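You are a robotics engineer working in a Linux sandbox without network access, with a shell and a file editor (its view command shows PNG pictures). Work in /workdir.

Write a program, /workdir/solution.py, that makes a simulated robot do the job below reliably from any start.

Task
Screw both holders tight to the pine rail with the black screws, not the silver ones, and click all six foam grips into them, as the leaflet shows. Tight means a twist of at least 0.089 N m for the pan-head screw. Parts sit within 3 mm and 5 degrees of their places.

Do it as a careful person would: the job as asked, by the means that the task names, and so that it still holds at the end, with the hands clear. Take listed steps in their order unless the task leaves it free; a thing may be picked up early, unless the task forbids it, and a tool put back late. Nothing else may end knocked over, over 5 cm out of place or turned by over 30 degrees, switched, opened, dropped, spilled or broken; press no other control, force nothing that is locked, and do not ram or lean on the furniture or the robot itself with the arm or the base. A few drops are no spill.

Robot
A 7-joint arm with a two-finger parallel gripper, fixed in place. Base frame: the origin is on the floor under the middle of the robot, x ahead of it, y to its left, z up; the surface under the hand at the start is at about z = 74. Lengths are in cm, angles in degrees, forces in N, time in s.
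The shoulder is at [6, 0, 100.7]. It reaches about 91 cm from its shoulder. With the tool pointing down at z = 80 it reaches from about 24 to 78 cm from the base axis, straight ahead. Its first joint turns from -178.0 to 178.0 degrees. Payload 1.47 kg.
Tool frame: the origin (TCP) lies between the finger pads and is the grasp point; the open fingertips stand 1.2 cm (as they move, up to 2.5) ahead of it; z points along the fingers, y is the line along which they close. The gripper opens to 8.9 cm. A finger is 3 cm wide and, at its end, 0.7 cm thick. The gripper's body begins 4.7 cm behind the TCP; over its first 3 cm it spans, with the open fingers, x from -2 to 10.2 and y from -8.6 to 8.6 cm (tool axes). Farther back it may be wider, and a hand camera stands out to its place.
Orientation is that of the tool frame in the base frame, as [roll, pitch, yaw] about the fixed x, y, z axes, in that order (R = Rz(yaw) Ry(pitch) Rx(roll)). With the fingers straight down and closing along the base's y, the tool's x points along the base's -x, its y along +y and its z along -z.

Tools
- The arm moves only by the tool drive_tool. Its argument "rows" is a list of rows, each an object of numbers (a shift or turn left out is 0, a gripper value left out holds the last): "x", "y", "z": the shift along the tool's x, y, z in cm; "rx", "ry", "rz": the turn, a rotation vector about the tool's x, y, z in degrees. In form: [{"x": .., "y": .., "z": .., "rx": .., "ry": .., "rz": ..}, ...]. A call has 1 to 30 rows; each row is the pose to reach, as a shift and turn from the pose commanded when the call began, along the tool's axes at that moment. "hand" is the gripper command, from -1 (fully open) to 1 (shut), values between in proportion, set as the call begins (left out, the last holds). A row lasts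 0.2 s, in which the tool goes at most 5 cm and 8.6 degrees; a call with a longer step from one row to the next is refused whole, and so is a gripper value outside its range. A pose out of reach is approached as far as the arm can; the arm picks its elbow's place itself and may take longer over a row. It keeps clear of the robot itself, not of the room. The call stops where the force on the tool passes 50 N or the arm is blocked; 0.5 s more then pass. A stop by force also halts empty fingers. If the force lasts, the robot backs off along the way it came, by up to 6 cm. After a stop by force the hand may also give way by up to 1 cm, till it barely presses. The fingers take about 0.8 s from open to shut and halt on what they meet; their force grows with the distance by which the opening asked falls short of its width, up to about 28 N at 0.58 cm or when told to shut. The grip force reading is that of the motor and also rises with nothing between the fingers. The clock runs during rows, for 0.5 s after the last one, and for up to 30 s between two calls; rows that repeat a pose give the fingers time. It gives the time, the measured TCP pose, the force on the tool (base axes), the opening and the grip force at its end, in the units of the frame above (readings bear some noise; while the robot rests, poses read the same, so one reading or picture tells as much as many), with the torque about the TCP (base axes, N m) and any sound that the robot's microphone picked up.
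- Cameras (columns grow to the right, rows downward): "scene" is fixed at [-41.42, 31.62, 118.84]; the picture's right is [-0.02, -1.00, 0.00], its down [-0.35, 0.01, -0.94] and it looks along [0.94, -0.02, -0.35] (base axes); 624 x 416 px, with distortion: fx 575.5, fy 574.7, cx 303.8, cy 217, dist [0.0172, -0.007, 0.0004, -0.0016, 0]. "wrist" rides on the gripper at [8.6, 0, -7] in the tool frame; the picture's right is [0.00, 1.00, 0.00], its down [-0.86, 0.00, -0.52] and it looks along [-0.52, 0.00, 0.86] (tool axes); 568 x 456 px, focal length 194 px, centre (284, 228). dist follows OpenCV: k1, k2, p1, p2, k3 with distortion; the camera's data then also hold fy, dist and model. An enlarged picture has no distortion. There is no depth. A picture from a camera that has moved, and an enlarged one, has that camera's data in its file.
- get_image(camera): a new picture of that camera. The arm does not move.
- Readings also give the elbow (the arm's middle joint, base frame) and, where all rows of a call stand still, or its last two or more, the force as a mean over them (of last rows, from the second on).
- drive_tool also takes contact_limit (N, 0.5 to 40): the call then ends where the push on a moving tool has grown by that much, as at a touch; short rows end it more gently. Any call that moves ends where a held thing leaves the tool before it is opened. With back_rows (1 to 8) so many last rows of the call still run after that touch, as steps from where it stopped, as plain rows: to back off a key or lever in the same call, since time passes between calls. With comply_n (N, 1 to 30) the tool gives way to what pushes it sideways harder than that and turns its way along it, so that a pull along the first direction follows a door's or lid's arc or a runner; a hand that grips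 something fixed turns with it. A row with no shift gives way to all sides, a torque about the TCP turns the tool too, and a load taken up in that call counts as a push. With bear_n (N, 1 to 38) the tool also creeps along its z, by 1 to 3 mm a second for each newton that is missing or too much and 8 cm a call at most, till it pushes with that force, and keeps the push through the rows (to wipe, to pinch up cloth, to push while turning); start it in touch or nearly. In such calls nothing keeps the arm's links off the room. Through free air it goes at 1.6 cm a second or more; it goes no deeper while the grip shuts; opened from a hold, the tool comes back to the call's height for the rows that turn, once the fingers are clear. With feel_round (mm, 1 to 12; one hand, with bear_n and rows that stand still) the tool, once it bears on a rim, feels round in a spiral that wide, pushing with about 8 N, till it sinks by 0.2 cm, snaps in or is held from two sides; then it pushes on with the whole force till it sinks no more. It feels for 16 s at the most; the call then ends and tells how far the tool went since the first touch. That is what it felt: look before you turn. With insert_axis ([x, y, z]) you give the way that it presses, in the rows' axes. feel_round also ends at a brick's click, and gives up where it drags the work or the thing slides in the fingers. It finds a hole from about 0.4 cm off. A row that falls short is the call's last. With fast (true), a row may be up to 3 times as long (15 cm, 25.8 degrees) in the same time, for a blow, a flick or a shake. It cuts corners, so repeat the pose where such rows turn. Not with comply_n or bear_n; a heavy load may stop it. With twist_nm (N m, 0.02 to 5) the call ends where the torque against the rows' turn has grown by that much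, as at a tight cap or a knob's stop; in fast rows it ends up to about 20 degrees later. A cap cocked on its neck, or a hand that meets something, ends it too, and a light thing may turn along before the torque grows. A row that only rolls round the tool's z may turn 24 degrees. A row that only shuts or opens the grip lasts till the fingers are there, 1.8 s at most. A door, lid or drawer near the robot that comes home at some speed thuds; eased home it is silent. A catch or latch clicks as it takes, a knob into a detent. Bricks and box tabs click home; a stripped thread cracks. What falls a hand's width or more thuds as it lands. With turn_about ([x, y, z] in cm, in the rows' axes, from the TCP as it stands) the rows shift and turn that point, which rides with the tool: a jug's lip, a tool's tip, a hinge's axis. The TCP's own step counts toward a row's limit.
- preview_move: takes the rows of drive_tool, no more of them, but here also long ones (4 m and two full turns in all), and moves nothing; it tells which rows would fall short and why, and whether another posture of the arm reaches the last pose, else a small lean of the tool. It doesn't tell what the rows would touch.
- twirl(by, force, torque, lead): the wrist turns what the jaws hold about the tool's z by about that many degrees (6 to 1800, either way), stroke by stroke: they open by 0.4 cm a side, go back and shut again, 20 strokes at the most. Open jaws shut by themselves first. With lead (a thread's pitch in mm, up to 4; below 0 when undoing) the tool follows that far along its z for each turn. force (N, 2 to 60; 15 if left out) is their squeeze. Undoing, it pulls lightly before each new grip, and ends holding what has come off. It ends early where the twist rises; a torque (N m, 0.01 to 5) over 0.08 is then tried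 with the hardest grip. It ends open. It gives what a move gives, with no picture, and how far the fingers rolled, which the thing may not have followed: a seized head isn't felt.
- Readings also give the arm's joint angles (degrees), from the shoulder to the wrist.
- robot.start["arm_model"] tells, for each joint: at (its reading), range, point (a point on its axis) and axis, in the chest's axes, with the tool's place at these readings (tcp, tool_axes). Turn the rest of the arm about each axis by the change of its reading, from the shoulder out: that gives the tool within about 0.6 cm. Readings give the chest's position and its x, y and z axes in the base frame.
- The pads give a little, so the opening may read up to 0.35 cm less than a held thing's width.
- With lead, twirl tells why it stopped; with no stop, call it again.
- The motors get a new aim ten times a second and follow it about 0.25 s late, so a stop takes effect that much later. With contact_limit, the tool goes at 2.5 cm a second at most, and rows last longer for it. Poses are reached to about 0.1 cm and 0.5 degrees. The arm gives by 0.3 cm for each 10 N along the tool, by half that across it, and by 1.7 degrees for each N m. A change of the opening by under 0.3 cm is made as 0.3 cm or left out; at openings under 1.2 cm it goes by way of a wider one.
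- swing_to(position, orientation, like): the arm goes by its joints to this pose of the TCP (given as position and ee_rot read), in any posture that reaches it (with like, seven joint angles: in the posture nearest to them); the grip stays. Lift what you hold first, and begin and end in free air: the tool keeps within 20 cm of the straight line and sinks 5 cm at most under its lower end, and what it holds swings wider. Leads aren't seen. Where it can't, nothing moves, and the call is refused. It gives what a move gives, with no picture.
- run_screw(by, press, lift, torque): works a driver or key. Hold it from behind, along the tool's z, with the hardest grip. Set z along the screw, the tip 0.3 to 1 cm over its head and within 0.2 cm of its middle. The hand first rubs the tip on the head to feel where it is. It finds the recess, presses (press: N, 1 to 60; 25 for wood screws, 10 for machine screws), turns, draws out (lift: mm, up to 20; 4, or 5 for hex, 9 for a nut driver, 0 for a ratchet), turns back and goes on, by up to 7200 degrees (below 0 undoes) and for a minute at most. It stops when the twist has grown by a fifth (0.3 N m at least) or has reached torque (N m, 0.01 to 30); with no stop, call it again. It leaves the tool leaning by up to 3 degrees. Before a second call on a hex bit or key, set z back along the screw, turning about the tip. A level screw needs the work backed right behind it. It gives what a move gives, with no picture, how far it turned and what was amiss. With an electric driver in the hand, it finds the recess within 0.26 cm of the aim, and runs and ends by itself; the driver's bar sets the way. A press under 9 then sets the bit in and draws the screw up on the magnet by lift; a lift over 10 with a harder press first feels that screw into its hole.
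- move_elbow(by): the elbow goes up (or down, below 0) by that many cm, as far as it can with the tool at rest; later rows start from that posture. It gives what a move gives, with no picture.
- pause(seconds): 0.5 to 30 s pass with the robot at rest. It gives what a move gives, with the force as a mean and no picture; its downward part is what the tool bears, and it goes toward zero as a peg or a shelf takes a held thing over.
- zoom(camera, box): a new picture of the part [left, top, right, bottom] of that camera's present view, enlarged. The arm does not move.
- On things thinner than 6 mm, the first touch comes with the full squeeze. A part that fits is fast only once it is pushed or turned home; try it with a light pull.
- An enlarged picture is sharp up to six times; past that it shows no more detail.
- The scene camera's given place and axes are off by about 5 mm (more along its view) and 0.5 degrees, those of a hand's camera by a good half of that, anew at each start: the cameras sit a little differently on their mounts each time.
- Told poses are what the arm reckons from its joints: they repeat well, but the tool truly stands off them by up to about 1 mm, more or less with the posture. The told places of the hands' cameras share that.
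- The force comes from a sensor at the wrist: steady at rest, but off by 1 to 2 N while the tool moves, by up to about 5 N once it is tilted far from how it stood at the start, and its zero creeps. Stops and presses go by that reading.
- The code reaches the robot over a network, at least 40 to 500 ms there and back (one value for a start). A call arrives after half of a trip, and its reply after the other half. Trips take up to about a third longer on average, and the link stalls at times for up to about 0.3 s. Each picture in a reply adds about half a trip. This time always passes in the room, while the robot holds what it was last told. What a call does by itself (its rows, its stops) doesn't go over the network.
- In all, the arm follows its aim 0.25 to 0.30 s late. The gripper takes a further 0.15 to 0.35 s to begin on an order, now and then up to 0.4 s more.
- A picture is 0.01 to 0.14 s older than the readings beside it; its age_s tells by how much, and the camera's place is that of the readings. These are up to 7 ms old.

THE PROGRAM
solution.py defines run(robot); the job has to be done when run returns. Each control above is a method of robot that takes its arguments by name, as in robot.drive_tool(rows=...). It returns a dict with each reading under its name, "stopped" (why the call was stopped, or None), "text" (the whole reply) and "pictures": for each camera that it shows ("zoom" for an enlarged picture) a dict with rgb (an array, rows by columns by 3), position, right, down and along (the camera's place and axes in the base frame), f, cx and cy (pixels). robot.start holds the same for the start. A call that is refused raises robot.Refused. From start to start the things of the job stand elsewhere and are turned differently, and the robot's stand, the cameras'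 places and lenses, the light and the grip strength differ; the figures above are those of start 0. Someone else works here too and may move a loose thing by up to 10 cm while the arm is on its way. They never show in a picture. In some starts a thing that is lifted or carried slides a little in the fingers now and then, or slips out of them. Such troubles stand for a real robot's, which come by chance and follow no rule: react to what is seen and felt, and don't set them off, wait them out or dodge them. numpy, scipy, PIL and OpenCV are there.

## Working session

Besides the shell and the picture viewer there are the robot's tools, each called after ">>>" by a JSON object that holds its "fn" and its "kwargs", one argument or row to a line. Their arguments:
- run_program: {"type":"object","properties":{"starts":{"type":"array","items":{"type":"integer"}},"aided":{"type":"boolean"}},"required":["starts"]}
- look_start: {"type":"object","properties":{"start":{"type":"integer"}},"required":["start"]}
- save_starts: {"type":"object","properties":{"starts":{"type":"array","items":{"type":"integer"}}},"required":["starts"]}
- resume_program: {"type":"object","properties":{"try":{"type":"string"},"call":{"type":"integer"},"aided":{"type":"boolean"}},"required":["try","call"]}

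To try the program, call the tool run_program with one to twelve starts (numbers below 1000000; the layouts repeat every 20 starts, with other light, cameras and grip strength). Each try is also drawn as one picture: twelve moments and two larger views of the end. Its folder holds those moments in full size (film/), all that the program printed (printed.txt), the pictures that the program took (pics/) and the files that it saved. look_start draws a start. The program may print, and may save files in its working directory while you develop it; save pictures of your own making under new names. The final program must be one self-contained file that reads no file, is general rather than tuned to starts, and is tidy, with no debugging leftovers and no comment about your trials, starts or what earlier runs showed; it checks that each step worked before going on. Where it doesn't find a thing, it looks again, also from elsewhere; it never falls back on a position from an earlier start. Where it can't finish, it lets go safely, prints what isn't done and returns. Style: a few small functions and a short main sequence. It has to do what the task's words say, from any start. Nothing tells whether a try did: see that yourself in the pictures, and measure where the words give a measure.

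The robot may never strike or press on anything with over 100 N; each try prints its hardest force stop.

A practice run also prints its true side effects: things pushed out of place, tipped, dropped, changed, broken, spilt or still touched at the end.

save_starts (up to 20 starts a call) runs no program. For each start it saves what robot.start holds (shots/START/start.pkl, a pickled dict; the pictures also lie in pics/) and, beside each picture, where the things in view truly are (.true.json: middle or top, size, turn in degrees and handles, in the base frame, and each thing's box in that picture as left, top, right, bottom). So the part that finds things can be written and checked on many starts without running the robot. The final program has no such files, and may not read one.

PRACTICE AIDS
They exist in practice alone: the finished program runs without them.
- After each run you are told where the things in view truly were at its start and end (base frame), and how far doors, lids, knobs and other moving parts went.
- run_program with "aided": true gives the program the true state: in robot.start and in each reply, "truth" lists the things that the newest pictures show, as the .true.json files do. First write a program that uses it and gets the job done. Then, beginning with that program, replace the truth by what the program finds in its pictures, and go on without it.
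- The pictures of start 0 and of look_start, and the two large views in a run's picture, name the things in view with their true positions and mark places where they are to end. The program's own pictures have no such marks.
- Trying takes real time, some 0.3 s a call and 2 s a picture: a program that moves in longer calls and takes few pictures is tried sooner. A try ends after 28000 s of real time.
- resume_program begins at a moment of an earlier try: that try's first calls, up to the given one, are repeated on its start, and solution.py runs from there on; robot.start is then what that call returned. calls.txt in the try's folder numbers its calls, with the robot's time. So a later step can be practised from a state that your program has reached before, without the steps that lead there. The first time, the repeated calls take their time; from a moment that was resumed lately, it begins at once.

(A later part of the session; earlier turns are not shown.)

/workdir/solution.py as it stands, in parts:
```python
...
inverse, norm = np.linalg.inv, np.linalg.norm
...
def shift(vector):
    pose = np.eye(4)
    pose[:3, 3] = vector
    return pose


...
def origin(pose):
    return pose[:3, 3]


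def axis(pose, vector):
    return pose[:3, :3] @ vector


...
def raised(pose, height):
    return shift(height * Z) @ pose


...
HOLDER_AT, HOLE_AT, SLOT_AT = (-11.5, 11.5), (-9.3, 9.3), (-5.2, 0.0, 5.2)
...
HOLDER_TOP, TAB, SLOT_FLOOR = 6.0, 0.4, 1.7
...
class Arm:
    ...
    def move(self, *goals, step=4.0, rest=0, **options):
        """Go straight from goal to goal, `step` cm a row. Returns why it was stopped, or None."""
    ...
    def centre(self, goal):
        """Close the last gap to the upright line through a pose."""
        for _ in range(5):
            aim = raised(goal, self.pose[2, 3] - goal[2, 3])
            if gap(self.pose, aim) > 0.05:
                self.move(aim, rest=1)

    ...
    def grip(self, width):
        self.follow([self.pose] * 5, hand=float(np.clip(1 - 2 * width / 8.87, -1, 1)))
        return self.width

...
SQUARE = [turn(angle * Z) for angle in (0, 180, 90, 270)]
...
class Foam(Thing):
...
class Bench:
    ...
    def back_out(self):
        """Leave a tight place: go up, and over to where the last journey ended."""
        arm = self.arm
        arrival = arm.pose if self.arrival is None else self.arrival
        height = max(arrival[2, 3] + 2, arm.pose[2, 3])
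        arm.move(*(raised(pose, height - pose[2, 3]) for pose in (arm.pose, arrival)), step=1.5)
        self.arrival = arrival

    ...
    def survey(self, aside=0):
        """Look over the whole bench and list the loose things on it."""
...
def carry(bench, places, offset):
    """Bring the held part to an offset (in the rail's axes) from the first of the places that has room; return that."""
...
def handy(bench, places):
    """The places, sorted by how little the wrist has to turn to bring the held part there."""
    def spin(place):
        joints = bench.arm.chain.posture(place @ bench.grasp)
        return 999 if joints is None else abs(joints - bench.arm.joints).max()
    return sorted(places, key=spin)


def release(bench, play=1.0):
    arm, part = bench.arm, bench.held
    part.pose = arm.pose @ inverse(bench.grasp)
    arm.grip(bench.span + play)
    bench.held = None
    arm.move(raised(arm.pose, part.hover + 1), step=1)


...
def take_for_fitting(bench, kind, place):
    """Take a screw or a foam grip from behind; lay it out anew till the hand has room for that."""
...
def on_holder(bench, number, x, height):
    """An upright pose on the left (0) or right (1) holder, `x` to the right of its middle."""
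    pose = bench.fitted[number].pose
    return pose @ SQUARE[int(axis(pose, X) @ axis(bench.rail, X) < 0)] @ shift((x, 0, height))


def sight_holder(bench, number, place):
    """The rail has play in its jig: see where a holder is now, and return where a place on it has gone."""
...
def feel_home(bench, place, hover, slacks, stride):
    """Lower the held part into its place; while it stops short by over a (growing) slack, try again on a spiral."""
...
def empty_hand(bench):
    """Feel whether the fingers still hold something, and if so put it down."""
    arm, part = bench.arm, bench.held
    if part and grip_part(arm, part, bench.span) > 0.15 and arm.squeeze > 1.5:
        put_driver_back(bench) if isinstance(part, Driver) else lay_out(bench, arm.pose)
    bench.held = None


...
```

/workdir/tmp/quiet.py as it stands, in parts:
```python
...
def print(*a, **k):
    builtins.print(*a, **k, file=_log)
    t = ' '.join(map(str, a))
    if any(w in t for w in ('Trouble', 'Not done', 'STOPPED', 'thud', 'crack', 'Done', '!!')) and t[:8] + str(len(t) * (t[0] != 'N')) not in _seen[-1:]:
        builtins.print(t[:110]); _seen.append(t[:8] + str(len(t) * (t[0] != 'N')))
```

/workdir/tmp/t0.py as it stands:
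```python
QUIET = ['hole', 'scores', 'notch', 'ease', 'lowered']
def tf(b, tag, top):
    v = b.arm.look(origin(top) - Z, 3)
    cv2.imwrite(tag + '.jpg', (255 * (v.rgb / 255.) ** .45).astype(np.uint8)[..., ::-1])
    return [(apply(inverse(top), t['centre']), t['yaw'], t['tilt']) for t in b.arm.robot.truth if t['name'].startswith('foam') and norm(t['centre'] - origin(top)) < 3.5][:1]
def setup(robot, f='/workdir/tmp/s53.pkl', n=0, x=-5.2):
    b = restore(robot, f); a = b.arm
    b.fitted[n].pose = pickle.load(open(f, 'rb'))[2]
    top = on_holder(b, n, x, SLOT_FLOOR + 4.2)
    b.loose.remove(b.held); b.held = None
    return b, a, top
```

>>> {"fn": "resume_program", "kwargs": {
  "try": "094_start53",
  "call": 650,
  "aided": true
}}

```text
start 53: the program ran to its end; ended at 1177 s after 8 calls; force stops 0; side effects: none; picture: runs/101_start53/film.png
truly, at the start (base frame, cm): three-slot holder middle [26.0, 39.5, 77.0], turned 177.0 degrees; three-slot holder middle [41.1, 19.5, 77.0], turned 101.0 degrees; foam grip middle [9.6, 56.8, 75.3], turned 31.0 degrees; foam grip middle [33.7, 57.4, 75.3], turned -130.0 degrees; foam grip middle [29.4, 61.0, 75.3], turned -49.0 degrees; foam grip middle [37.5, 63.9, 75.3], turned 177.0 degrees; foam grip middle [54.7, 46.4, 75.3], turned -59.0 degrees; foam grip middle [26.3, 71.8, 75.3], turned -48.0 degrees; boxed screw middle [14.3, 46.5, 74.7], turned 85.0 degrees; boxed screw middle [11.4, 49.1, 74.7], turned -102.0 degrees; boxed screw middle [16.2, 48.4, 74.7], turned -147.0 degrees; screw carton middle [13.6, 48.6, 74.8], turned -41.0 degrees; boxed screw middle [13.1, 50.8, 74.7], turned -88.0 degrees
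truly, at the end (base frame, cm): three-slot holder middle [44.4, 43.2, 80.5], turned 135.0 degrees; three-slot holder middle [60.6, 27.0, 80.5], turned 135.0 degrees; foam grip middle [9.6, 56.8, 75.3], turned 31.0 degrees; foam grip middle [40.6, 46.9, 81.4], turned 133.0 degrees; foam grip middle [29.4, 61.0, 75.3], turned -49.0 degrees; foam grip middle [37.5, 63.9, 75.3], turned 177.0 degrees; foam grip middle [54.7, 46.4, 75.3], turned -59.0 degrees; foam grip middle [26.3, 71.8, 75.3], turned -48.0 degrees; pan-head screw middle [37.8, 49.8, 77.4], turned 109.0 degrees; rack top rail middle [52.5, 35.1, 75.9], turned -45.0 degrees; boxed screw middle [16.2, 48.4, 74.7], turned -147.0 degrees; boxed screw middle [14.3, 46.5, 74.7], turned 85.0 degrees; screw carton middle [13.6, 48.6, 74.8], turned -41.0 degrees; boxed screw middle [13.1, 50.8, 74.7], turned -88.0 degrees; boxed screw middle [11.4, 49.1, 74.7], turned -102.0 degrees; leaflet middle [73.0, 52.1, 87.3], turned -56.0 degrees
2.62 2.64 0.0 [(array([-0.07, -0.06, -2.  ]), 133.0, 0)]
2.95 2.93 0.0 [(array([-0.07, -0.06, -2.  ]), 133.0, 0)]
3.8 3.84 0.0 [(array([-0.07, -0.06, -2.  ]), 133.0, 0)]
```

```bash
cd /workdir && for d in runs/092_start* runs/094_start*; do echo -n "${d#runs/}: "; awk '/^  entry/{printf "%s/%s", $(NF-1), $NF; f=1} f==1&&/^  top/{printf "(%s)", $2; f=2} f==2&&/^  foam err/{printf "%s ", ($NF*$NF>=4?"WEDGE":""); f=0}' $d/log.txt; echo; done
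```

```text
092_start40: 2.24/9.4(-0.09) 2.24/8.5(-0.07) 2.24/8.9(-0.09) 2.28/8.1(-0.21) 2.28/8.2(0.08)WEDGE 2.8/26.0(-0.18) 
092_start41: 
092_start42: 2.35/6.6(-0.07) 2.35/7.2(0.05) 2.79/20.3(-0.06) 2.79/19.7(-0.07) 2.79/19.4(-0.08) 2.79/17.2(-0.05) 
092_start43: 2.24/6.2(0.07) 2.28/6.0(-0.06) 2.24/6.5(-0.19) 2.8/17.7(-0.09) 2.8/21.3(-0.12) 2.8/21.5(-0.11) 
092_start44: 2.24/6.8(-0.05) 2.24/6.7(-0.07) 2.24/6.8(-0.06) 2.81/27.9(-0.07) 2.24/6.6(-0.15) 2.81/27.3(-0.04) 
092_start45: 2.23/8.3(-0.01) 2.23/9.0(-0.03) 2.2/6.7(-0.01) 2.29/8.5(-0.01) 2.81/27.2(-0.03) 2.81/26.2(-0.01) 
092_start46: 2.31/7.7(-0.2) 2.8/22.2(-0.2) 2.31/6.8(-0.31) 2.27/8.1(-0.22) 2.8/21.6(-0.22) 2.8/22.3(-0.18) 
092_start47: 2.24/7.5(-0.08) 2.17/5.6(-0.07) 2.24/6.9(-0.06) 2.8/27.4(-0.08) 2.8/27.7(-0.08) 2.59/18.4(-0.08) 
092_start48: 2.24/7.0(-0.22) 2.24/6.8(-0.21) 2.24/6.2(-0.11) 2.24/6.7(-0.21) 2.24/6.5(0.01) 2.8/26.7(-0.12) 
092_start50: 2.27/6.3(-0.06) 2.24/6.0(-0.03) 2.27/5.8(-0.05) 2.27/5.8(-0.16) 2.27/7.0(-0.17) 2.8/19.3(-0.04) 
092_start51: 2.23/7.5(-0.09) 2.23/7.2(-0.09) 2.23/7.2(-0.1) 2.23/6.6(-0.09) 2.6/18.0(-0.08) 2.81/28.1(-0.09) 
092_start52: 2.79/20.7(-0.06) 2.27/6.2(-0.08) 2.27/5.4(-0.05) 2.27/6.1(-0.07) 2.27/6.0(-0.17) 2.79/19.8(-0.11) 
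094_start53: 2.28/7.6(0.02)WEDGE 2.24/8.3(-0.22) 2.28/7.5(-0.09) 
094_start54: 2.24/8.6(-0.12) 2.28/8.0(-0.23) 2.24/8.5(-0.11) 2.24/8.8(-0.13) 2.81/28.3(-0.12) 2.81/27.9(-0.13) 
094_start55: 2.29/6.2(-0.2) 2.29/6.3(-0.06) 2.29/6.2(-0.07) 2.29/6.9(-0.21) 2.29/6.7(-0.07) 2.81/20.9(-0.06) 
094_start56: 2.8/26.3(-0.05) 2.2/5.7(-0.03) 2.27/7.9(-0.04) 2.27/8.1(-0.15) 2.8/25.6(-0.05) 2.8/26.1(-0.03) 
094_start57: 2.29/6.2(-0.2) 2.29/5.9(-0.07) 2.24/6.7(-0.09) 2.29/6.6(-0.18) 2.81/17.7(-0.07) 2.81/19.0(-0.06) 
094_start58: 2.32/7.2(-0.22) 2.32/7.8(-0.16) 2.8/17.2(-0.07) 2.32/7.8(-0.21) 2.8/16.3(-0.08) 2.8/17.4(-0.06) 
094_start59: 2.24/9.3(-0.12) 2.24/9.7(-0.1) 2.79/27.9(-0.12) 2.79/28.3(-0.15) 2.79/27.9(-0.11) 2.79/27.0(-0.1) 
094_start60: 2.26/6.2(-0.2) 2.22/7.1(-0.1)WEDGE 2.26/6.9(-0.1) 2.26/6.8(0.05)WEDGE 2.26/6.7(-0.09) 2.81/21.4(-0.09) 
094_start61: 2.32/7.5(-0.16) 2.32/7.8(-0.07) 2.32/8.1(-0.04) 2.32/7.8(-0.15) 2.81/21.0(-0.05) 2.81/21.0(-0.04) 
094_start62: 2.28/8.5(-0.05) 2.24/9.0(-0.06) 2.81/28.1(-0.05) 2.81/28.4(-0.06) 2.81/28.3(-0.03) 2.81/28.3(-0.04) 
094_start63: 2.28/6.0(-0.25) 2.24/7.2(0.01)WEDGE 2.28/6.5(-0.12) 2.79/27.3(-0.14) 2.79/27.7(-0.12) 2.79/28.0(-0.14) 
094_start64: 2.32/5.4(-0.1) 2.32/6.5(-0.11) 2.32/5.3(-0.25) 2.8/13.3(-0.11) 2.32/5.3(-0.1) 2.8/13.3(-0.1) 
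```

```bash
cd /workdir && for d in 092_start42 092_start44 092_start52 094_start56 094_start59 094_start62; do echo "$d: "; awk '/h0.549|h0.594|h0.233/{printf "%s:%s %s/%s ", $1, ($5=="h0.549"?"Y":$5=="h0.594"?"X":"Z"), $(NF-1), $NF} /h0.458/{printf " -> %s %s\n", pw, pf} {pw=$(NF-1); pf=$NF}' runs/$d/trace.txt; done | cut -c1-150
```

```text
092_start42: 
 -> w1.89 f0.0
 -> w1.91 f0.0
 -> w1.91 f0.0
 -> w1.91 f0.1
506:Y w2.35/f6.7 526:Y w2.35/f7.1  -> w2.35 f6.6
561:Y w2.31/f7.9 584:Y w2.31/f6.9  -> w2.35 f7.2
634:Y w2.35/f7.4 657:Y w2.35/f6.6  -> w2.79 f20.3
693:Y w2.35/f7.1 715:Y w2.35/f6.7  -> w2.79 f19.7
751:Y w2.31/f8.1 772:Y w2.35/f6.4  -> w2.79 f19.4
809:Y w2.35/f7.1 833:Y w2.31/f8.2  -> w2.79 f17.2
092_start44: 
 -> w4.4 f0.0
 -> w0.0 f22.7
 -> w1.89 f0.1
 -> w2.48 f0.0
 -> w1.89 f0.0
577:Y w2.24/f6.2 600:Y w2.24/f7.1  -> w2.24 f6.8
635:Y w2.24/f6.8  -> w2.24 f6.7
669:Z w3.59/f3.5 691:Y w2.24/f7.2  -> w2.24 f6.8
724:Y w2.24/f6.5 745:Y w2.27/f7.3  -> w2.81 f27.9
781:Z w3.56/f4.6 806:Y w2.24/f7.0  -> w2.24 f6.6
840:Y w2.27/f6.2 862:Y w2.24/f6.5  -> changed by
092_start52: 
 -> w1.89 f0.1
 -> w2.41 f0.0
 -> w1.89 f0.1
 -> w1.89 f0.0
 -> w3.0 f0.0
572:Y w2.24/f6.8 595:Y w2.27/f6.3  -> w2.79 f20.7
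640:Y w2.24/f6.6 661:Y w2.27/f6.3  -> w2.27 f6.2
690:Y w2.27/f6.2 710:Y w2.27/f5.9  -> w2.27 f5.4
748:Y w2.24/f6.9 771:Y w2.27/f7.1  -> w2.27 f6.1
806:Y w2.24/f6.5 831:Y w2.27/f5.8  -> w2.27 f6.0
865:Y w2.24/f6.7 888:Y w2.27/f6.1  -> w2.79 f19.8
094_start56: 
 -> w1.88 f0.0
 -> w1.88 f0.0
 -> w1.93 f0.0
 -> w1.88 f0.0
722:Y w2.27/f8.1 745:Y w2.25/f8.2 750:Y w2.0/f0.0 879:Y w2.27/f7.6 901:Y w2.27/f8.3  -> w2.8 f26.3
935:Y w2.2/f5.6  -> w2.2 f5.7
972:Y w2.27/f7.6 994:Y w2.27/f7.9  -> w2.27 f7.9
1029:Y w2.27/f7.9 1051:Y w2.27/f8.5  -> w2.27 f8.1
1090:Y w2.25/f8.7 1115:Y w2.27/f8.5  -> w2.8 f25.6
1152:Y w2.27/f7.4 1174:Y w2.27/f8.3  -> w2.8 f26.1
094_start59: 
 -> w4.39 f0.0
 -> w1.89 f0.1
 -> w1.89 f0.1
 -> w1.89 f0.0
545:Y w2.24/f9.5 569:Y w2.24/f8.8  -> w2.24 f9.3
603:Y w2.24/f9.6 623:Y w2.24/f8.7  -> w2.24 f9.7
660:Y w2.24/f8.8 680:Y w2.24/f8.8  -> w2.79 f27.9
711:Y w2.24/f8.7 733:Y w2.24/f8.3  -> w2.79 f28.3
768:Y w2.24/f10.0 791:Y w2.24/f9.3  -> w2.79 f27.9
826:Y w2.27/f8.1 847:Y w2.24/f9.1  -> w2.79 f27.0
094_start62: 
 -> w1.89 f0.0
 -> w1.92 f0.0
 -> w1.89 f0.0
 -> w1.89 f0.1
 -> w1.89 f0.0
652:Y w2.28/f7.8 673:Y w2.28/f8.0  -> w2.28 f8.5
706:Y w2.28/f8.9 710:Y w1.96/f0.0 762:Y w2.24/f9.6 786:Y w2.28/f9.5  -> w2.24 f9.0
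822:Y w2.28/f7.9 845:Y w2.28/f8.6  -> w2.81 f28.1
879:Y w2.28/f9.1 900:Y w2.28/f8.7  -> w2.81 f28.4
938:Y w2.31/f7.6 959:Y w2.31/f8.3  -> w2.81 f28.3
996:Y w2.28/f8.4 1020:Y w2.28/f9.3  -> w2.81 f28.3
```

```bash
cd /workdir && awk '$1>=657 && $1<=668' runs/092_start42/trace.txt | cut -c1-100; awk '$1>=680 && $1<=690' runs/094_start59/trace.txt | cut -c1-100;  awk '$1>=595 && $1<=606' runs/092_start52/trace.txt | cut -c1-100
```

```text
657 drive 1186.3 n5 h0.549 c p[31.74, 29.09, 76.64] F[1.1, -3.1, -0.7] w2.35 f6.6 
658 drive 1187.5 n3 h c p[31.74, 29.03, 78.69] F[1.2, -3.2, -1.5] w2.35 f6.6 
659 drive 1189.4 n6 h c p[31.79, 29.15, 92.99] F[1.1, -2.9, -1.5] w2.35 f6.6 
660 drive 1195.1 n25 h c p[45.54, 35.11, 92.9] F[0.6, 0.5, -0.8] w2.35 f6.4 
661 drive 1197.4 n3 h c6 p[45.56, 35.16, 89.17] F[0.3, 1.0, -0.7] w2.35 f7.2 
663 drive 1198.9 n3 h c p[45.47, 35.18, 88.54] F[0.2, 0.6, -0.1] w2.35 f6.7 
664 drive 1200.4 n4 h c2.5 p[45.49, 35.12, 87.18] F[0.8, 0.5, -0.4] w2.52 f8.4 
665 drive 1202.8 n9 h c2.5 p[45.46, 35.13, 86.57] F[0.6, 0.3, -0.2] w2.79 f20.3 
666 drive 1204.5 n5 h0.458 c p[45.46, 35.12, 86.56] F[0.4, 0.1, -0.1] w2.79 f8.3 
667 drive 1206.8 n5 h0.143 c p[45.46, 35.12, 86.56] F[0.4, 0.3, -0.2] w3.76 f0.0 
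668 drive 1208.4 n5 h c p[45.46, 35.12, 91.01] F[0.4, 0.0, -0.7] w3.76 f0.0 
680 drive 1225.9 n5 h0.549 c p[42.32, 18.52, 76.82] F[-0.4, -1.1, -0.1] w2.24 f8.8 
681 drive 1227.3 n3 h c p[42.3, 18.54, 78.81] F[0.0, -0.5, -0.5] w2.24 f8.6 
682 drive 1229.3 n6 h c p[42.22, 18.42, 93.02] F[0.5, -0.6, -0.4] w2.24 f8.8 
683 drive 1234.7 n23 h c p[50.61, 29.95, 93.03] F[-0.1, -0.5, 0.5] w2.24 f9.5 
684 drive 1237.2 n3 h c6 p[50.56, 29.92, 89.24] F[-0.2, -0.7, -0.1] w2.24 f9.2 
686 drive 1238.8 n3 h c p[50.53, 29.96, 88.55] F[0.5, -0.4, -0.4] w2.24 f9.5 
687 drive 1240.4 n4 h c2.5 p[50.52, 29.88, 87.32] F[0.1, -0.5, -0.2] w2.56 f13.6 
688 drive 1243.2 n10 h c2.5 p[50.54, 29.97, 86.5] F[-0.5, -0.9, 0.3] w2.79 f27.9 
689 drive 1245.0 n5 h0.458 c p[50.55, 29.97, 86.5] F[-0.1, -0.9, 0.0] w2.79 f14.3 
690 drive 1247.1 n5 h0.143 c p[50.55, 29.97, 86.5] F[0.0, -0.7, -0.1] w3.83 f0.1 
595 drive 950.4 n5 h0.549 c p[29.37, 38.49, 76.63] F[0.0, 0.9, 0.2] w2.27 f6.3 
596 drive 951.6 n3 h c p[29.37, 38.47, 78.59] F[-0.4, 1.0, -0.3] w2.27 f5.9 
597 drive 953.5 n6 h c p[29.36, 38.5, 93.03] F[-0.2, 1.0, -0.3] w2.27 f6.3 
598 drive 959.1 n25 h c p[36.12, 51.41, 92.92] F[0.2, 1.1, -0.4] w2.27 f6.4 
599 drive 961.4 n3 h c6 p[36.09, 51.35, 89.26] F[0.3, 1.1, -0.5] w2.27 f5.7 
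601 drive 962.7 n3 h c p[36.1, 51.38, 88.57] F[0.1, 1.2, -0.4] w2.27 f5.8 
602 drive 964.2 n4 h c2.5 p[36.06, 51.51, 87.82] F[0.1, 1.0, -0.2] w2.27 f6.1 stopped in row 4: the 
603 drive 965.2 n2 h c p[36.09, 51.32, 88.54] F[0.1, 1.2, -0.5] w2.27 f6.1 
604 drive 966.2 n2 h c p[35.94, 51.47, 88.51] F[0.2, 1.0, -0.2] w2.27 f6.1 
605 drive 967.8 n4 h c2.5 p[35.99, 51.52, 87.84] F[0.6, 1.1, 0.3] w2.27 f5.7 stopped in row 4: the f
606 drive 968.8 n2 h c p[35.95, 51.41, 88.47] F[0.0, 1.2, -0.4] w2.27 f6.1 
```

```bash
cd /workdir && cat > tmp/t.py <<'E'
QUIET += ['fit', 'take', 'pressing', 'heard']
FIRST, OFF, SQ = 0.07, 0.17, 0.8
def run(robot):
    b, a, top = setup(robot)
    a.move(shift(axis(top, FIRST * Y)) @ a.pose, rest=2)
    a.grip(3.8); print(tf(b, 'a', top)); a.move(raised(a.pose, 5))
    Foam.squash = SQ
    for k, (number, x) in enumerate(list(itertools.product((0, 1), SLOT_AT))[1:]):
      try:
        entry = on_holder(b, number, x, HOLDER_TOP + 0.8)
        take_for_fitting(b, Foam, entry)
        foam = b.held; w = a.width, a.squeeze
        entry = sight_holder(b, number, carry(b, handy(b, [entry @ half for half in SQUARE[:2]]), 2.5 * Z))
        feel_home(b, entry, 1.8, (0.6, .65), 0.1)
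        a.centre(entry @ shift(OFF * (-1) ** k * Y) @ b.grasp)
        print(w, origin(inverse(entry) @ a.pose @ inverse(b.grasp)), a.width, a.squeeze, end=' ')
        release(b); b.loose.remove(foam)
        print(tf(b, str(k), on_holder(b, number, x, SLOT_FLOOR + 4.2)))
      except Trouble as e:
        print(e); b.back_out(); empty_hand(b); b.survey()
E
cat src/*.py dev/dbg.py tmp/t0.py tmp/t.py > solution.py
```

```text
(no output)
```

>>> {"fn": "resume_program", "kwargs": {
  "try": "094_start53",
  "call": 650,
  "aided": true
}}

```text
start 53: the program ran to its end; ended at 1662 s after 253 calls; force stops 0; side effects: none; picture: runs/102_start53/film.png
truly, at the start (base frame, cm): three-slot holder middle [26.0, 39.5, 77.0], turned 177.0 degrees; three-slot holder middle [41.1, 19.5, 77.0], turned 101.0 degrees; foam grip middle [9.6, 56.8, 75.3], turned 31.0 degrees; foam grip middle [33.7, 57.4, 75.3], turned -130.0 degrees; foam grip middle [29.4, 61.0, 75.3], turned -49.0 degrees; foam grip middle [37.5, 63.9, 75.3], turned 177.0 degrees; foam grip middle [54.7, 46.4, 75.3], turned -59.0 degrees; foam grip middle [26.3, 71.8, 75.3], turned -48.0 degrees; boxed screw middle [14.3, 46.5, 74.7], turned 85.0 degrees; boxed screw middle [11.4, 49.1, 74.7], turned -102.0 degrees; boxed screw middle [16.2, 48.4, 74.7], turned -147.0 degrees; screw carton middle [13.6, 48.6, 74.8], turned -41.0 degrees; boxed screw middle [13.1, 50.8, 74.7], turned -88.0 degrees
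truly, at the end (base frame, cm): three-slot holder middle [44.4, 43.2, 80.5], turned 135.0 degrees; three-slot holder middle [60.7, 27.1, 80.5], turned 135.0 degrees; foam grip middle [64.4, 23.4, 81.3], turned 137.0 degrees; foam grip middle [40.8, 46.9, 81.1], turned 135.0 degrees; foam grip middle [57.0, 30.7, 81.3], turned -45.0 degrees; foam grip middle [48.1, 39.6, 81.1], turned -45.0 degrees; foam grip middle [44.5, 43.2, 81.3], turned -45.0 degrees; foam grip middle [60.7, 27.1, 81.3], turned -46.0 degrees; pan-head screw middle [37.8, 49.8, 77.4], turned 109.0 degrees; rack top rail middle [52.6, 35.1, 75.9], turned -45.0 degrees; electric cross screwdriver middle [86.2, 15.9, 89.9], turned -75.0 degrees; way bar (green end pushed in: it drives in; red: o middle [85.6, 15.7, 84.9], slid to 0.5 (shut -0.5, open 0.5); tool block middle [85.9, 15.9, 77.5], turned -77.0 degrees; screw block middle [65.6, 0.8, 75.1], turned -45.0 degrees; leaflet middle [73.0, 52.1, 87.3], turned -56.0 degrees
truly, parts that move: way bar (green end pushed in: it drives in; red: o slides from -5 (shut) to 5 (open) mm: 5 at the start, 5 to 5 on the way, 5 at the end; electric cross screwdriver shaft turns from 0 (shut) to 360 (open) degrees: -8998.8 at the start, -8998.8 to -8998.8 on the way, -8998.8 at the end
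[(array([ 0.07,  0.08, -2.3 ]), 135.0, 0)]
  home 0 [ 0.06 -0.02] -0.16
(2.24, 8.4) [-0.01  0.16 -0.12] 2.24 8.5 [(array([-0.05, -0.  , -2.1 ]), -45.0, 0)]
  home 0 [0.02 0.01] -0.13
(2.28, 6.9) [-0.02 -0.18 -0.18] 2.28 7.8 [(array([-0.08,  0.06, -2.3 ]), -45.0, 0)]
  travel off 132 0.08 [108.  47. -59. 130. -35.  40. 130.] [ 59.  27.  -7. 126. -68.  66. 150.]
  home 0 [-0.    0.05] -0.17
(2.28, 8.0) [-0.02  0.19 -0.21] 2.28 7.3 [(array([-0.02, -0.1 , -2.1 ]), -45.0, 0)]
  home 0 [-0.03  0.02] -0.19
(2.28, 7.7) [-0.01 -0.13 -0.14] 2.79 27.4 [(array([-0.06,  0.1 , -2.1 ]), -46.0, 0)]
  home 0 [ 0.08 -0.  ] 0.09
(2.24, 8.9) [0.06 0.16 0.09] 2.79 27.5 [(array([ 0.06, -0.03, -2.1 ]), 137.0, 0)]
```

```bash
cd /workdir && sed -i 's/^FIRST, OFF, SQ = .*/FIRST, OFF, SQ = -0.07, 0.0, 0.33/' tmp/t.py && cat src/*.py dev/dbg.py tmp/t0.py tmp/t.py > solution.py
```

```text
(no output)
```

>>> {"fn": "resume_program", "kwargs": {
  "try": "094_start53",
  "call": 650,
  "aided": true
}}

```text
start 53: the program ran to its end; ended at 1635 s after 274 calls; force stops 0; side effects: hr grip3 is still touched; picture: runs/103_start53/film.png
truly, at the start (base frame, cm): three-slot holder middle [26.0, 39.5, 77.0], turned 177.0 degrees; three-slot holder middle [41.1, 19.5, 77.0], turned 101.0 degrees; foam grip middle [9.6, 56.8, 75.3], turned 31.0 degrees; foam grip middle [33.7, 57.4, 75.3], turned -130.0 degrees; foam grip middle [29.4, 61.0, 75.3], turned -49.0 degrees; foam grip middle [37.5, 63.9, 75.3], turned 177.0 degrees; foam grip middle [54.7, 46.4, 75.3], turned -59.0 degrees; foam grip middle [26.3, 71.8, 75.3], turned -48.0 degrees; boxed screw middle [14.3, 46.5, 74.7], turned 85.0 degrees; boxed screw middle [11.4, 49.1, 74.7], turned -102.0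 degrees; boxed screw middle [16.2, 48.4, 74.7], turned -147.0 degrees; screw carton middle [13.6, 48.6, 74.8], turned -41.0 degrees; boxed screw middle [13.1, 50.8, 74.7], turned -88.0 degrees
truly, at the end (base frame, cm): three-slot holder middle [44.4, 43.2, 80.5], turned 135.0 degrees; three-slot holder middle [60.6, 27.0, 80.5], turned 135.0 degrees; foam grip middle [9.6, 56.8, 75.3], turned 31.0 degrees; foam grip middle [40.7, 46.9, 81.3], turned 136.0 degrees; foam grip middle [74.8, 15.6, 101.6], turned -77.0 degrees; foam grip middle [48.1, 39.5, 81.1], turned -46.0 degrees; foam grip middle [44.4, 43.2, 81.3], turned -44.0 degrees; foam grip middle [26.3, 71.8, 75.3], turned -48.0 degrees; pan-head screw middle [37.8, 49.8, 77.4], turned 109.0 degrees; electric cross screwdriver middle [86.2, 15.9, 89.9], turned -75.0 degrees; way bar (green end pushed in: it drives in; red: o middle [85.6, 15.7, 84.9], slid to 0.5 (shut -0.5, open 0.5); tool block middle [85.9, 15.9, 77.5], turned -77.0 degrees; screw block middle [65.6, 0.8, 75.1], turned -45.0 degrees; rack top rail middle [52.5, 35.1, 75.9], turned -45.0 degrees; leaflet middle [73.0, 52.1, 87.3], turned -56.0 degrees
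truly, parts that move: way bar (green end pushed in: it drives in; red: o slides from -5 (shut) to 5 (open) mm: 5 at the start, 5 to 5 on the way, 5 at the end; electric cross screwdriver shaft turns from 0 (shut) to 360 (open) degrees: -8998.8 at the start, -8998.8 to -8998.8 on the way, -8998.8 at the end
[(array([-0.  ,  0.01, -2.1 ]), 136.0, 0)]
  home 0 [-0.01 -0.02] -0.24
(2.56, 3.0) [-0.01 -0.02 -0.24] 2.56 2.9 [(array([-0.01, -0.03, -2.1 ]), -44.0, 0)]
  home 0 [0.02 0.04] -0.2
(2.56, 2.4) [ 0.02  0.04 -0.2 ] 2.56 3.0 [(array([ 0.  , -0.03, -2.3 ]), -46.0, 0)]
  travel off 130 0.03 [107.  46. -58. 130. -37.  42. 132.] [ 59.  27.  -7. 126. -68.  66. 150.]
    138 STOPPED stopped in row 10: the held thing left the tool; the commanded pose is now the measured one
stopped in row 10: the held thing left the tool; the commanded pose is now the measured one
survey 175 leafle 0,17; screwd 37,10; holder ; foam g -44,7 4,-17 -45,-15; screw ;
the foam grip is not in the fingers as it should be
survey 227 leafle 0,17; screwd 37,10; holder ; foam g -44,7 -45,-15 26,-26; screw ;
  fit 233 foam g 2 0.0 [ 0. -0.  0.] [ 0.  0. -0.] err [ 6.5   9.91 -9.2 ] tilt 38 yaw -90
  fit 233 foam g 2 0.07 [-1.01 -0.37 -0.88] [-114.  -70.   97.] err [ 5.62  9.55 -8.19] tilt 38 yaw -90
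a foam grip is not where it was seen
survey 272 leafle 0,17; screwd 37,10; holder ; foam g -44,7 -45,-15 27,-25; screw ;
```

```bash
cd /workdir && F="^  scores\|travel off"; grep -v "$F" runs/094_start56/log.txt | cut -c1-120 | awk '/STAGE drive_screw 1 9.3/{f=1} /STAGE put_driver/{f=0} f' | awk '!/ease/ || ++n%4==0' | awk '!/home/ || ++m%2==0' | head -70; echo; grep -v "$F\|ease" runs/094_start63/log.txt | cut -c1-120 | awk '/STAGE drive_screw 1 9.3/{f=1} /STAGE put_driver/{f=0} f' | awk '!/home/ || ++m%2==0' | head -30
```

```text
STAGE drive_screw 1 9.3 call 438 time 691.2 cpu 17
  fit 441 screwd H 0.82 [-0.22  0.    0.07] [ 0.  1. -0.] err [-0.02  0.16 -0.18] tilt 1 yaw -70
  tip0443 [0.12 0.12] 0.74
  socket [ 0.16 -0.08  0.  ] 0.71
  home 1 [-0.    0.17] 1.31
  home 3 [0.21 0.4 ] 1.27
  ease -4.08 [-0.3   0.32 -0.15] -0.01
  ease -2.25 [0.15 0.14 3.87] -0.0
  ease -2.09 [ 1.05 -0.3   2.24] -0.01
  ease -1.84 [-1.   -0.01  2.26] -0.02
  ease -1.61 [ 0.07 -0.64  2.38] -0.02
  ease -1.43 [0.14 0.03 2.68] 0.02
  ease -1.4 [ 0.   -0.06  4.6 ] 0.0
  ease -1.24 [0.28 0.19 4.75] 0.01
  ease -1.13 [0.08 0.06 4.85] -0.0
  ease -0.96 [0.09 0.06 4.77] -0.01
Trouble: the bit sticks.
  fit 510 screwd H 0.96 [ 0.46  0.1  -0.09] [ 0. -2.  0.] err [0.01 0.11 0.01] tilt 2 yaw -69
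  tip0512 [ 0.   -0.08] 0.7
  socket [ 0.12 -0.1   0.  ] 0.72
  home 0 [0.   0.05] 1.39
  home 2 [ 0.13 -0.3 ] 1.39
  home 4 [-0.28 -0.1 ] 1.37
  home 6 [-0.11  0.62] 1.39
  home 8 [0.41 0.24] 1.38
  home 10 [ 0.57 -0.57] 1.4
  home 12 [-0.6  -0.56] 1.41
  home 14 [-0.71  0.63] 1.4
Trouble: the screwdriver does not sink into its place.
  fit 573 screwd H 1.0 [ 2.74 -0.01 -0.11] [-0. -7.  0.] err [-0.06  0.09  0.05] tilt 10 yaw -70
  tip0575 [0.2  0.42] 0.75
Trouble: the block of the screwdriver is not in sight.
  fit 588 screwd H 0.97 [ 0.04  0.02 -0.08] [ 0. -1.  0.] err [-0.1   0.11 -0.04] tilt 1 yaw -70
  tip0590 [0.1  0.02] 0.69
Trouble: the block of the screwdriver is not in sight.
    599 heard: thud, click
    599 STOPPED stopped in row 5: the held thing left the tool; the commanded pose is now the measured one
Trouble: stopped in row 5: the held thing left the tool; the commanded pose is now the measured one.
    600 heard: click
survey 641 leafle 5,12; screwd ; holder ; foam g -43,11 -35,5 -32,12 -50,-8 -29,-15 -21,15; screw ;
survey 673 leafle 5,12; screwd ; holder ; foam g -43,11 -35,5 -32,12 -50,-8 -21,15 -29,-15; screw ;
survey 709 leafle 6,12; screwd ; holder ; foam g -43,11 -32,12 -50,-8 -35,5 -28,-15 -21,15; screw ;

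STAGE drive_screw 1 9.3 call 492 time 942.4 cpu 18
  fit 494 screwd H 0.87 [-0.04 -0.05  0.03] [-0.  0. -0.] err [-0.01 -0.03 -0.12] tilt 0 yaw -69
  tip0496 [-0.04  0.  ] 0.73
  socket [-0.02 -0.04  0.  ] 0.67
  home 1 [-0.15  0.11] 1.61
  home 3 [0.01 0.46] 1.62
  home 5 [ 0.56 -0.08] 1.62
  home 7 [-0.07 -0.64] 1.61
  home 9 [-0.63  0.05] 1.58
  home 11 [0.07 0.78] 1.61
  home 13 [1.   0.19] 1.59
  home 15 [ 0.3  -1.05] 1.6
Trouble: the screwdriver does not sink into its place.
  fit 553 screwd H 0.88 [ 1.39 -0.06 -0.61] [-0. -4.  0.] err [-0.   -0.09  0.03] tilt 6 yaw -70
  tip0555 [0.22 0.34] 0.66
  socket [0. 0. 0.] 0.73
survey 613 leafle 11,15; screwd 34,7; holder ; foam g -41,-3 -10,-18 -32,-1 -19,-19 -21,19 -14,15; screw ;
```

```bash
cd /workdir && awk '$1>=497 && $1<=512' runs/094_start63/trace.txt | cut -c1-105; echo; awk '$1>=556 && $1<=575' runs/094_start63/trace.txt | cut -c1-105; echo;  awk '$1>=446 && $1<=478' runs/094_start56/trace.txt | cut -c1-105; ls runs/094_start56/pics | sed -n '55,85p' | tr '\n' ' '
```

```text
497 drive 954.0 n30 h c p[65.63, 26.12, 102.15] F[0.1, 0.0, -2.9] w4.22 f26.4 
498 drive 958.3 n17 h c p[72.13, 25.91, 102.09] F[0.2, 0.0, -2.7] w4.22 f27.0 
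500 drive 961.1 n7 h c p[73.6, 23.22, 100.85] F[-0.1, 0.1, -2.8] w4.22 f26.9 
501 drive 962.8 n4 h c p[73.67, 23.16, 99.68] F[0.3, -0.2, -2.7] w4.22 f26.5 
502 drive 964.1 n4 h c2.5 p[73.72, 23.19, 99.56] F[0.2, 0.1, -1.4] w4.22 f27.3 stopped in row 3: the forc
503 drive 965.2 n1 h c p[73.53, 23.23, 99.69] F[0.3, -0.2, -3.0] w4.22 f27.1 
504 drive 966.5 n2 h c p[73.52, 23.45, 99.81] F[0.2, -0.3, -2.9] w4.22 f27.1 
505 drive 967.9 n4 h c2.5 p[73.47, 23.4, 99.57] F[0.4, 0.0, -1.7] w4.22 f27.0 stopped in row 3: the force
506 drive 968.9 n1 h c p[73.48, 23.42, 99.68] F[-0.3, -0.3, -2.9] w4.22 f26.8 
507 drive 970.4 n3 h c p[73.64, 22.87, 99.81] F[0.0, -0.2, -2.7] w4.22 f26.6 
508 drive 971.9 n4 h c2.5 p[73.67, 22.9, 99.57] F[0.3, 0.3, -1.4] w4.22 f26.8 stopped in row 3: the force
509 drive 973.0 n1 h c p[73.63, 22.76, 99.7] F[0.1, -0.3, -2.4] w4.22 f27.1 
510 drive 974.5 n3 h c p[73.88, 23.64, 99.81] F[0.3, -0.6, -2.6] w4.22 f27.1 
511 drive 975.9 n4 h c2.5 p[73.86, 23.62, 99.58] F[0.4, 0.2, -1.6] w4.22 f27.1 stopped in row 3: the forc
512 drive 977.0 n1 h c p[73.89, 23.61, 99.65] F[0.0, -0.1, -2.6] w4.22 f26.7 

556 drive 1052.4 n30 h c p[64.71, 25.95, 103.04] F[0.1, -0.2, -2.9] w4.22 f26.9 
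557 drive 1057.5 n21 h c p[71.97, 25.97, 103.1] F[-0.1, -0.1, -2.8] w4.22 f27.1 
558 drive 1058.8 n2 h c6 p[71.99, 25.91, 103.0] F[0.1, 0.1, -2.7] w4.22 f27.3 
560 drive 1061.6 n7 h c p[73.41, 23.26, 101.47] F[-0.1, -0.2, -2.7] w4.22 f27.6 
561 drive 1063.1 n3 h c p[73.39, 23.36, 100.51] F[0.2, -0.4, -2.5] w4.22 f27.3 
562 drive 1065.6 n4 h c2.5 p[73.44, 23.25, 99.31] F[-0.6, 0.1, -2.7] w4.22 f26.9 
563 drive 1069.5 n11 h c2.5 p[73.36, 23.33, 98.39] F[-1.0, 0.2, -2.2] w4.22 f27.2 
564 drive 1071.2 n4 h c p[73.38, 23.32, 97.86] F[-0.7, 0.0, -2.3] w4.22 f27.0 
565 drive 1072.8 n4 h c p[73.37, 23.32, 97.35] F[-0.5, 0.2, -2.5] w4.22 f27.0 
566 drive 1074.5 n4 h c p[73.38, 23.33, 96.84] F[-0.8, 0.3, -2.9] w4.22 f27.2 
567 drive 1076.2 n4 h c p[73.31, 23.33, 96.35] F[0.3, 0.3, -2.5] w4.22 f26.6 
568 drive 1077.9 n4 h c p[73.34, 23.43, 95.87] F[0.0, 0.0, -2.6] w4.22 f27.3 
569 drive 1079.6 n4 h c p[73.36, 23.44, 95.37] F[0.0, 0.1, -2.5] w4.22 f27.3 
570 drive 1081.3 n4 h c p[73.36, 23.42, 94.92] F[0.3, 0.1, -0.9] w4.22 f27.3 
571 drive 1082.9 n4 h c p[73.36, 23.39, 94.37] F[1.6, -0.2, -1.3] w4.22 f26.8 
572 drive 1084.6 n4 h c p[73.42, 23.39, 94.33] F[0.6, -0.6, 0.2] w4.22 f26.8 
573 drive 1086.3 n4 h c p[73.44, 23.42, 94.18] F[1.1, -0.2, -0.3] w4.22 f27.5 
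574 drive 1087.4 n1 h c4 p[73.44, 23.25, 93.95] F[1.0, -0.4, -2.1] w4.22 f26.7 
575 drive 1090.3 n9 h c4 p[73.48, 23.28, 93.55] F[1.2, -0.3, -0.7] w4.22 f26.8 stopped in row 9: the forc

446 drive 710.0 n2 h c6 p[91.02, 2.12, 102.44] F[0.1, 0.3, -2.7] w4.2 f25.3 
448 drive 712.2 n7 h c p[93.13, -0.32, 101.08] F[0.1, 0.2, -2.7] w4.2 f25.4 
449 drive 713.7 n4 h c p[92.93, -0.41, 100.03] F[0.2, 0.4, -2.8] w4.2 f26.4 
450 drive 715.0 n4 h c2.5 p[92.97, -0.36, 99.56] F[0.4, 0.2, -1.9] w4.2 f25.9 stopped in row 3: the force
451 drive 715.8 n1 h c p[93.02, -0.34, 99.93] F[0.4, 0.3, -3.0] w4.2 f25.2 
452 drive 716.9 n2 h c p[92.8, -0.25, 100.09] F[0.2, 0.3, -2.7] w4.2 f25.6 
453 drive 718.2 n4 h c2.5 p[92.9, -0.28, 99.56] F[0.1, 0.5, -2.0] w4.2 f25.8 stopped in row 4: the force 
454 drive 719.0 n1 h c p[92.81, -0.15, 99.99] F[0.1, 0.1, -2.9] w4.2 f26.2 
455 drive 720.2 n3 h c p[93.05, -0.69, 100.02] F[0.2, 0.4, -2.8] w4.2 f25.6 
456 drive 721.7 n4 h c2.5 p[93.06, -0.7, 99.55] F[0.2, 0.2, -1.6] w4.2 f25.8 stopped in row 4: the force 
457 drive 722.5 n1 h c p[93.07, -0.77, 99.95] F[0.3, 0.4, -2.8] w4.2 f25.8 
458 drive 723.8 n3 h c p[93.28, -0.0, 100.1] F[0.1, 0.2, -2.7] w4.2 f25.7 
459 drive 725.2 n4 h c2.5 p[93.28, -0.02, 99.52] F[0.1, -0.2, -0.9] w4.2 f25.7 stopped in row 4: the forc
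460 drive 727.1 n2 h c p[93.33, 0.01, 100.12] F[0.2, 0.1, -3.0] w4.2 f26.2 
461 drive 728.3 n3 h c p[92.54, -0.52, 99.99] F[0.2, 0.4, -2.8] w4.2 f25.5 
462 drive 729.7 n4 h c2.5 p[92.43, -0.45, 98.78] F[0.1, 0.8, -2.6] w4.2 f25.6 
463 drive 731.7 n10 h c2.5 p[92.42, -0.37, 98.55] F[-0.5, 1.3, -1.6] w4.2 f26.1 stopped in row 7: the for
464 drive 733.1 n4 h c p[92.39, -0.35, 98.55] F[-0.3, 1.3, 1.5] w4.2 f25.8 
465 drive 734.6 n4 h c p[92.38, -0.31, 98.14] F[0.3, 0.6, -3.0] w4.2 f25.7 
466 drive 736.0 n4 h c p[92.41, -0.33, 97.62] F[-0.2, 0.6, -3.0] w4.2 f25.6 
467 drive 737.5 n4 h c p[92.43, -0.31, 97.12] F[-0.2, 0.3, -2.9] w4.2 f25.9 
468 drive 738.9 n4 h c p[92.39, -0.24, 96.6] F[0.3, 0.3, -2.7] w4.2 f26.1 
469 drive 740.4 n4 h c p[92.39, -0.26, 96.12] F[0.3, 0.2, -2.4] w4.2 f25.7 
470 drive 741.8 n4 h c p[92.42, -0.27, 95.79] F[0.7, 0.3, 1.9] w4.2 f26.0 
471 drive 743.2 n4 h c p[92.44, -0.26, 95.74] F[1.2, 0.3, -1.3] w4.2 f25.8 
472 drive 744.7 n4 h c p[92.43, -0.25, 95.72] F[0.7, 0.2, -0.3] w4.2 f25.6 
473 drive 746.1 n4 h c p[92.45, -0.19, 95.67] F[0.6, -0.3, 1.5] w4.2 f25.6 
474 drive 747.5 n4 h c p[92.47, -0.19, 95.63] F[1.2, 0.0, -1.4] w4.2 f26.0 
475 drive 749.8 n4 h c p[92.55, -0.19, 95.54] F[0.1, 0.3, -0.5] w4.2 f26.0 
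476 drive 751.2 n4 h c p[92.49, -0.22, 95.49] F[-0.2, 0.0, 1.7] w4.2 f26.3 
477 drive 752.6 n4 h c p[92.52, -0.21, 95.45] F[1.4, 0.2, -1.4] w4.2 f26.0 
478 drive 754.1 n4 h c p[92.55, -0.23, 95.39] F[-0.7, 0.3, -0.7] w4.2 f25.7 
073_zoom.json 073_zoom.png 078_zoom.json 078_zoom.png 081_zoom.json 081_zoom.png 085_zoom.json 085_zoom.png 090_zoom.json 090_zoom.png 092_zoom.json 092_zoom.png 093_zoom.json 093_zoom.png 096_zoom.json 096_zoom.png 097_zoom.json 097_zoom.png 1005_zoom.json 1005_zoom.png 1024_zoom.json 1024_zoom.png 1027_zoom.json 1027_zoom.png 1030_zoom.json 1030_zoom.png 1033_zoom.json 1033_zoom.png 103_zoom.json 103_zoom.png 1049_zoom.json 
```

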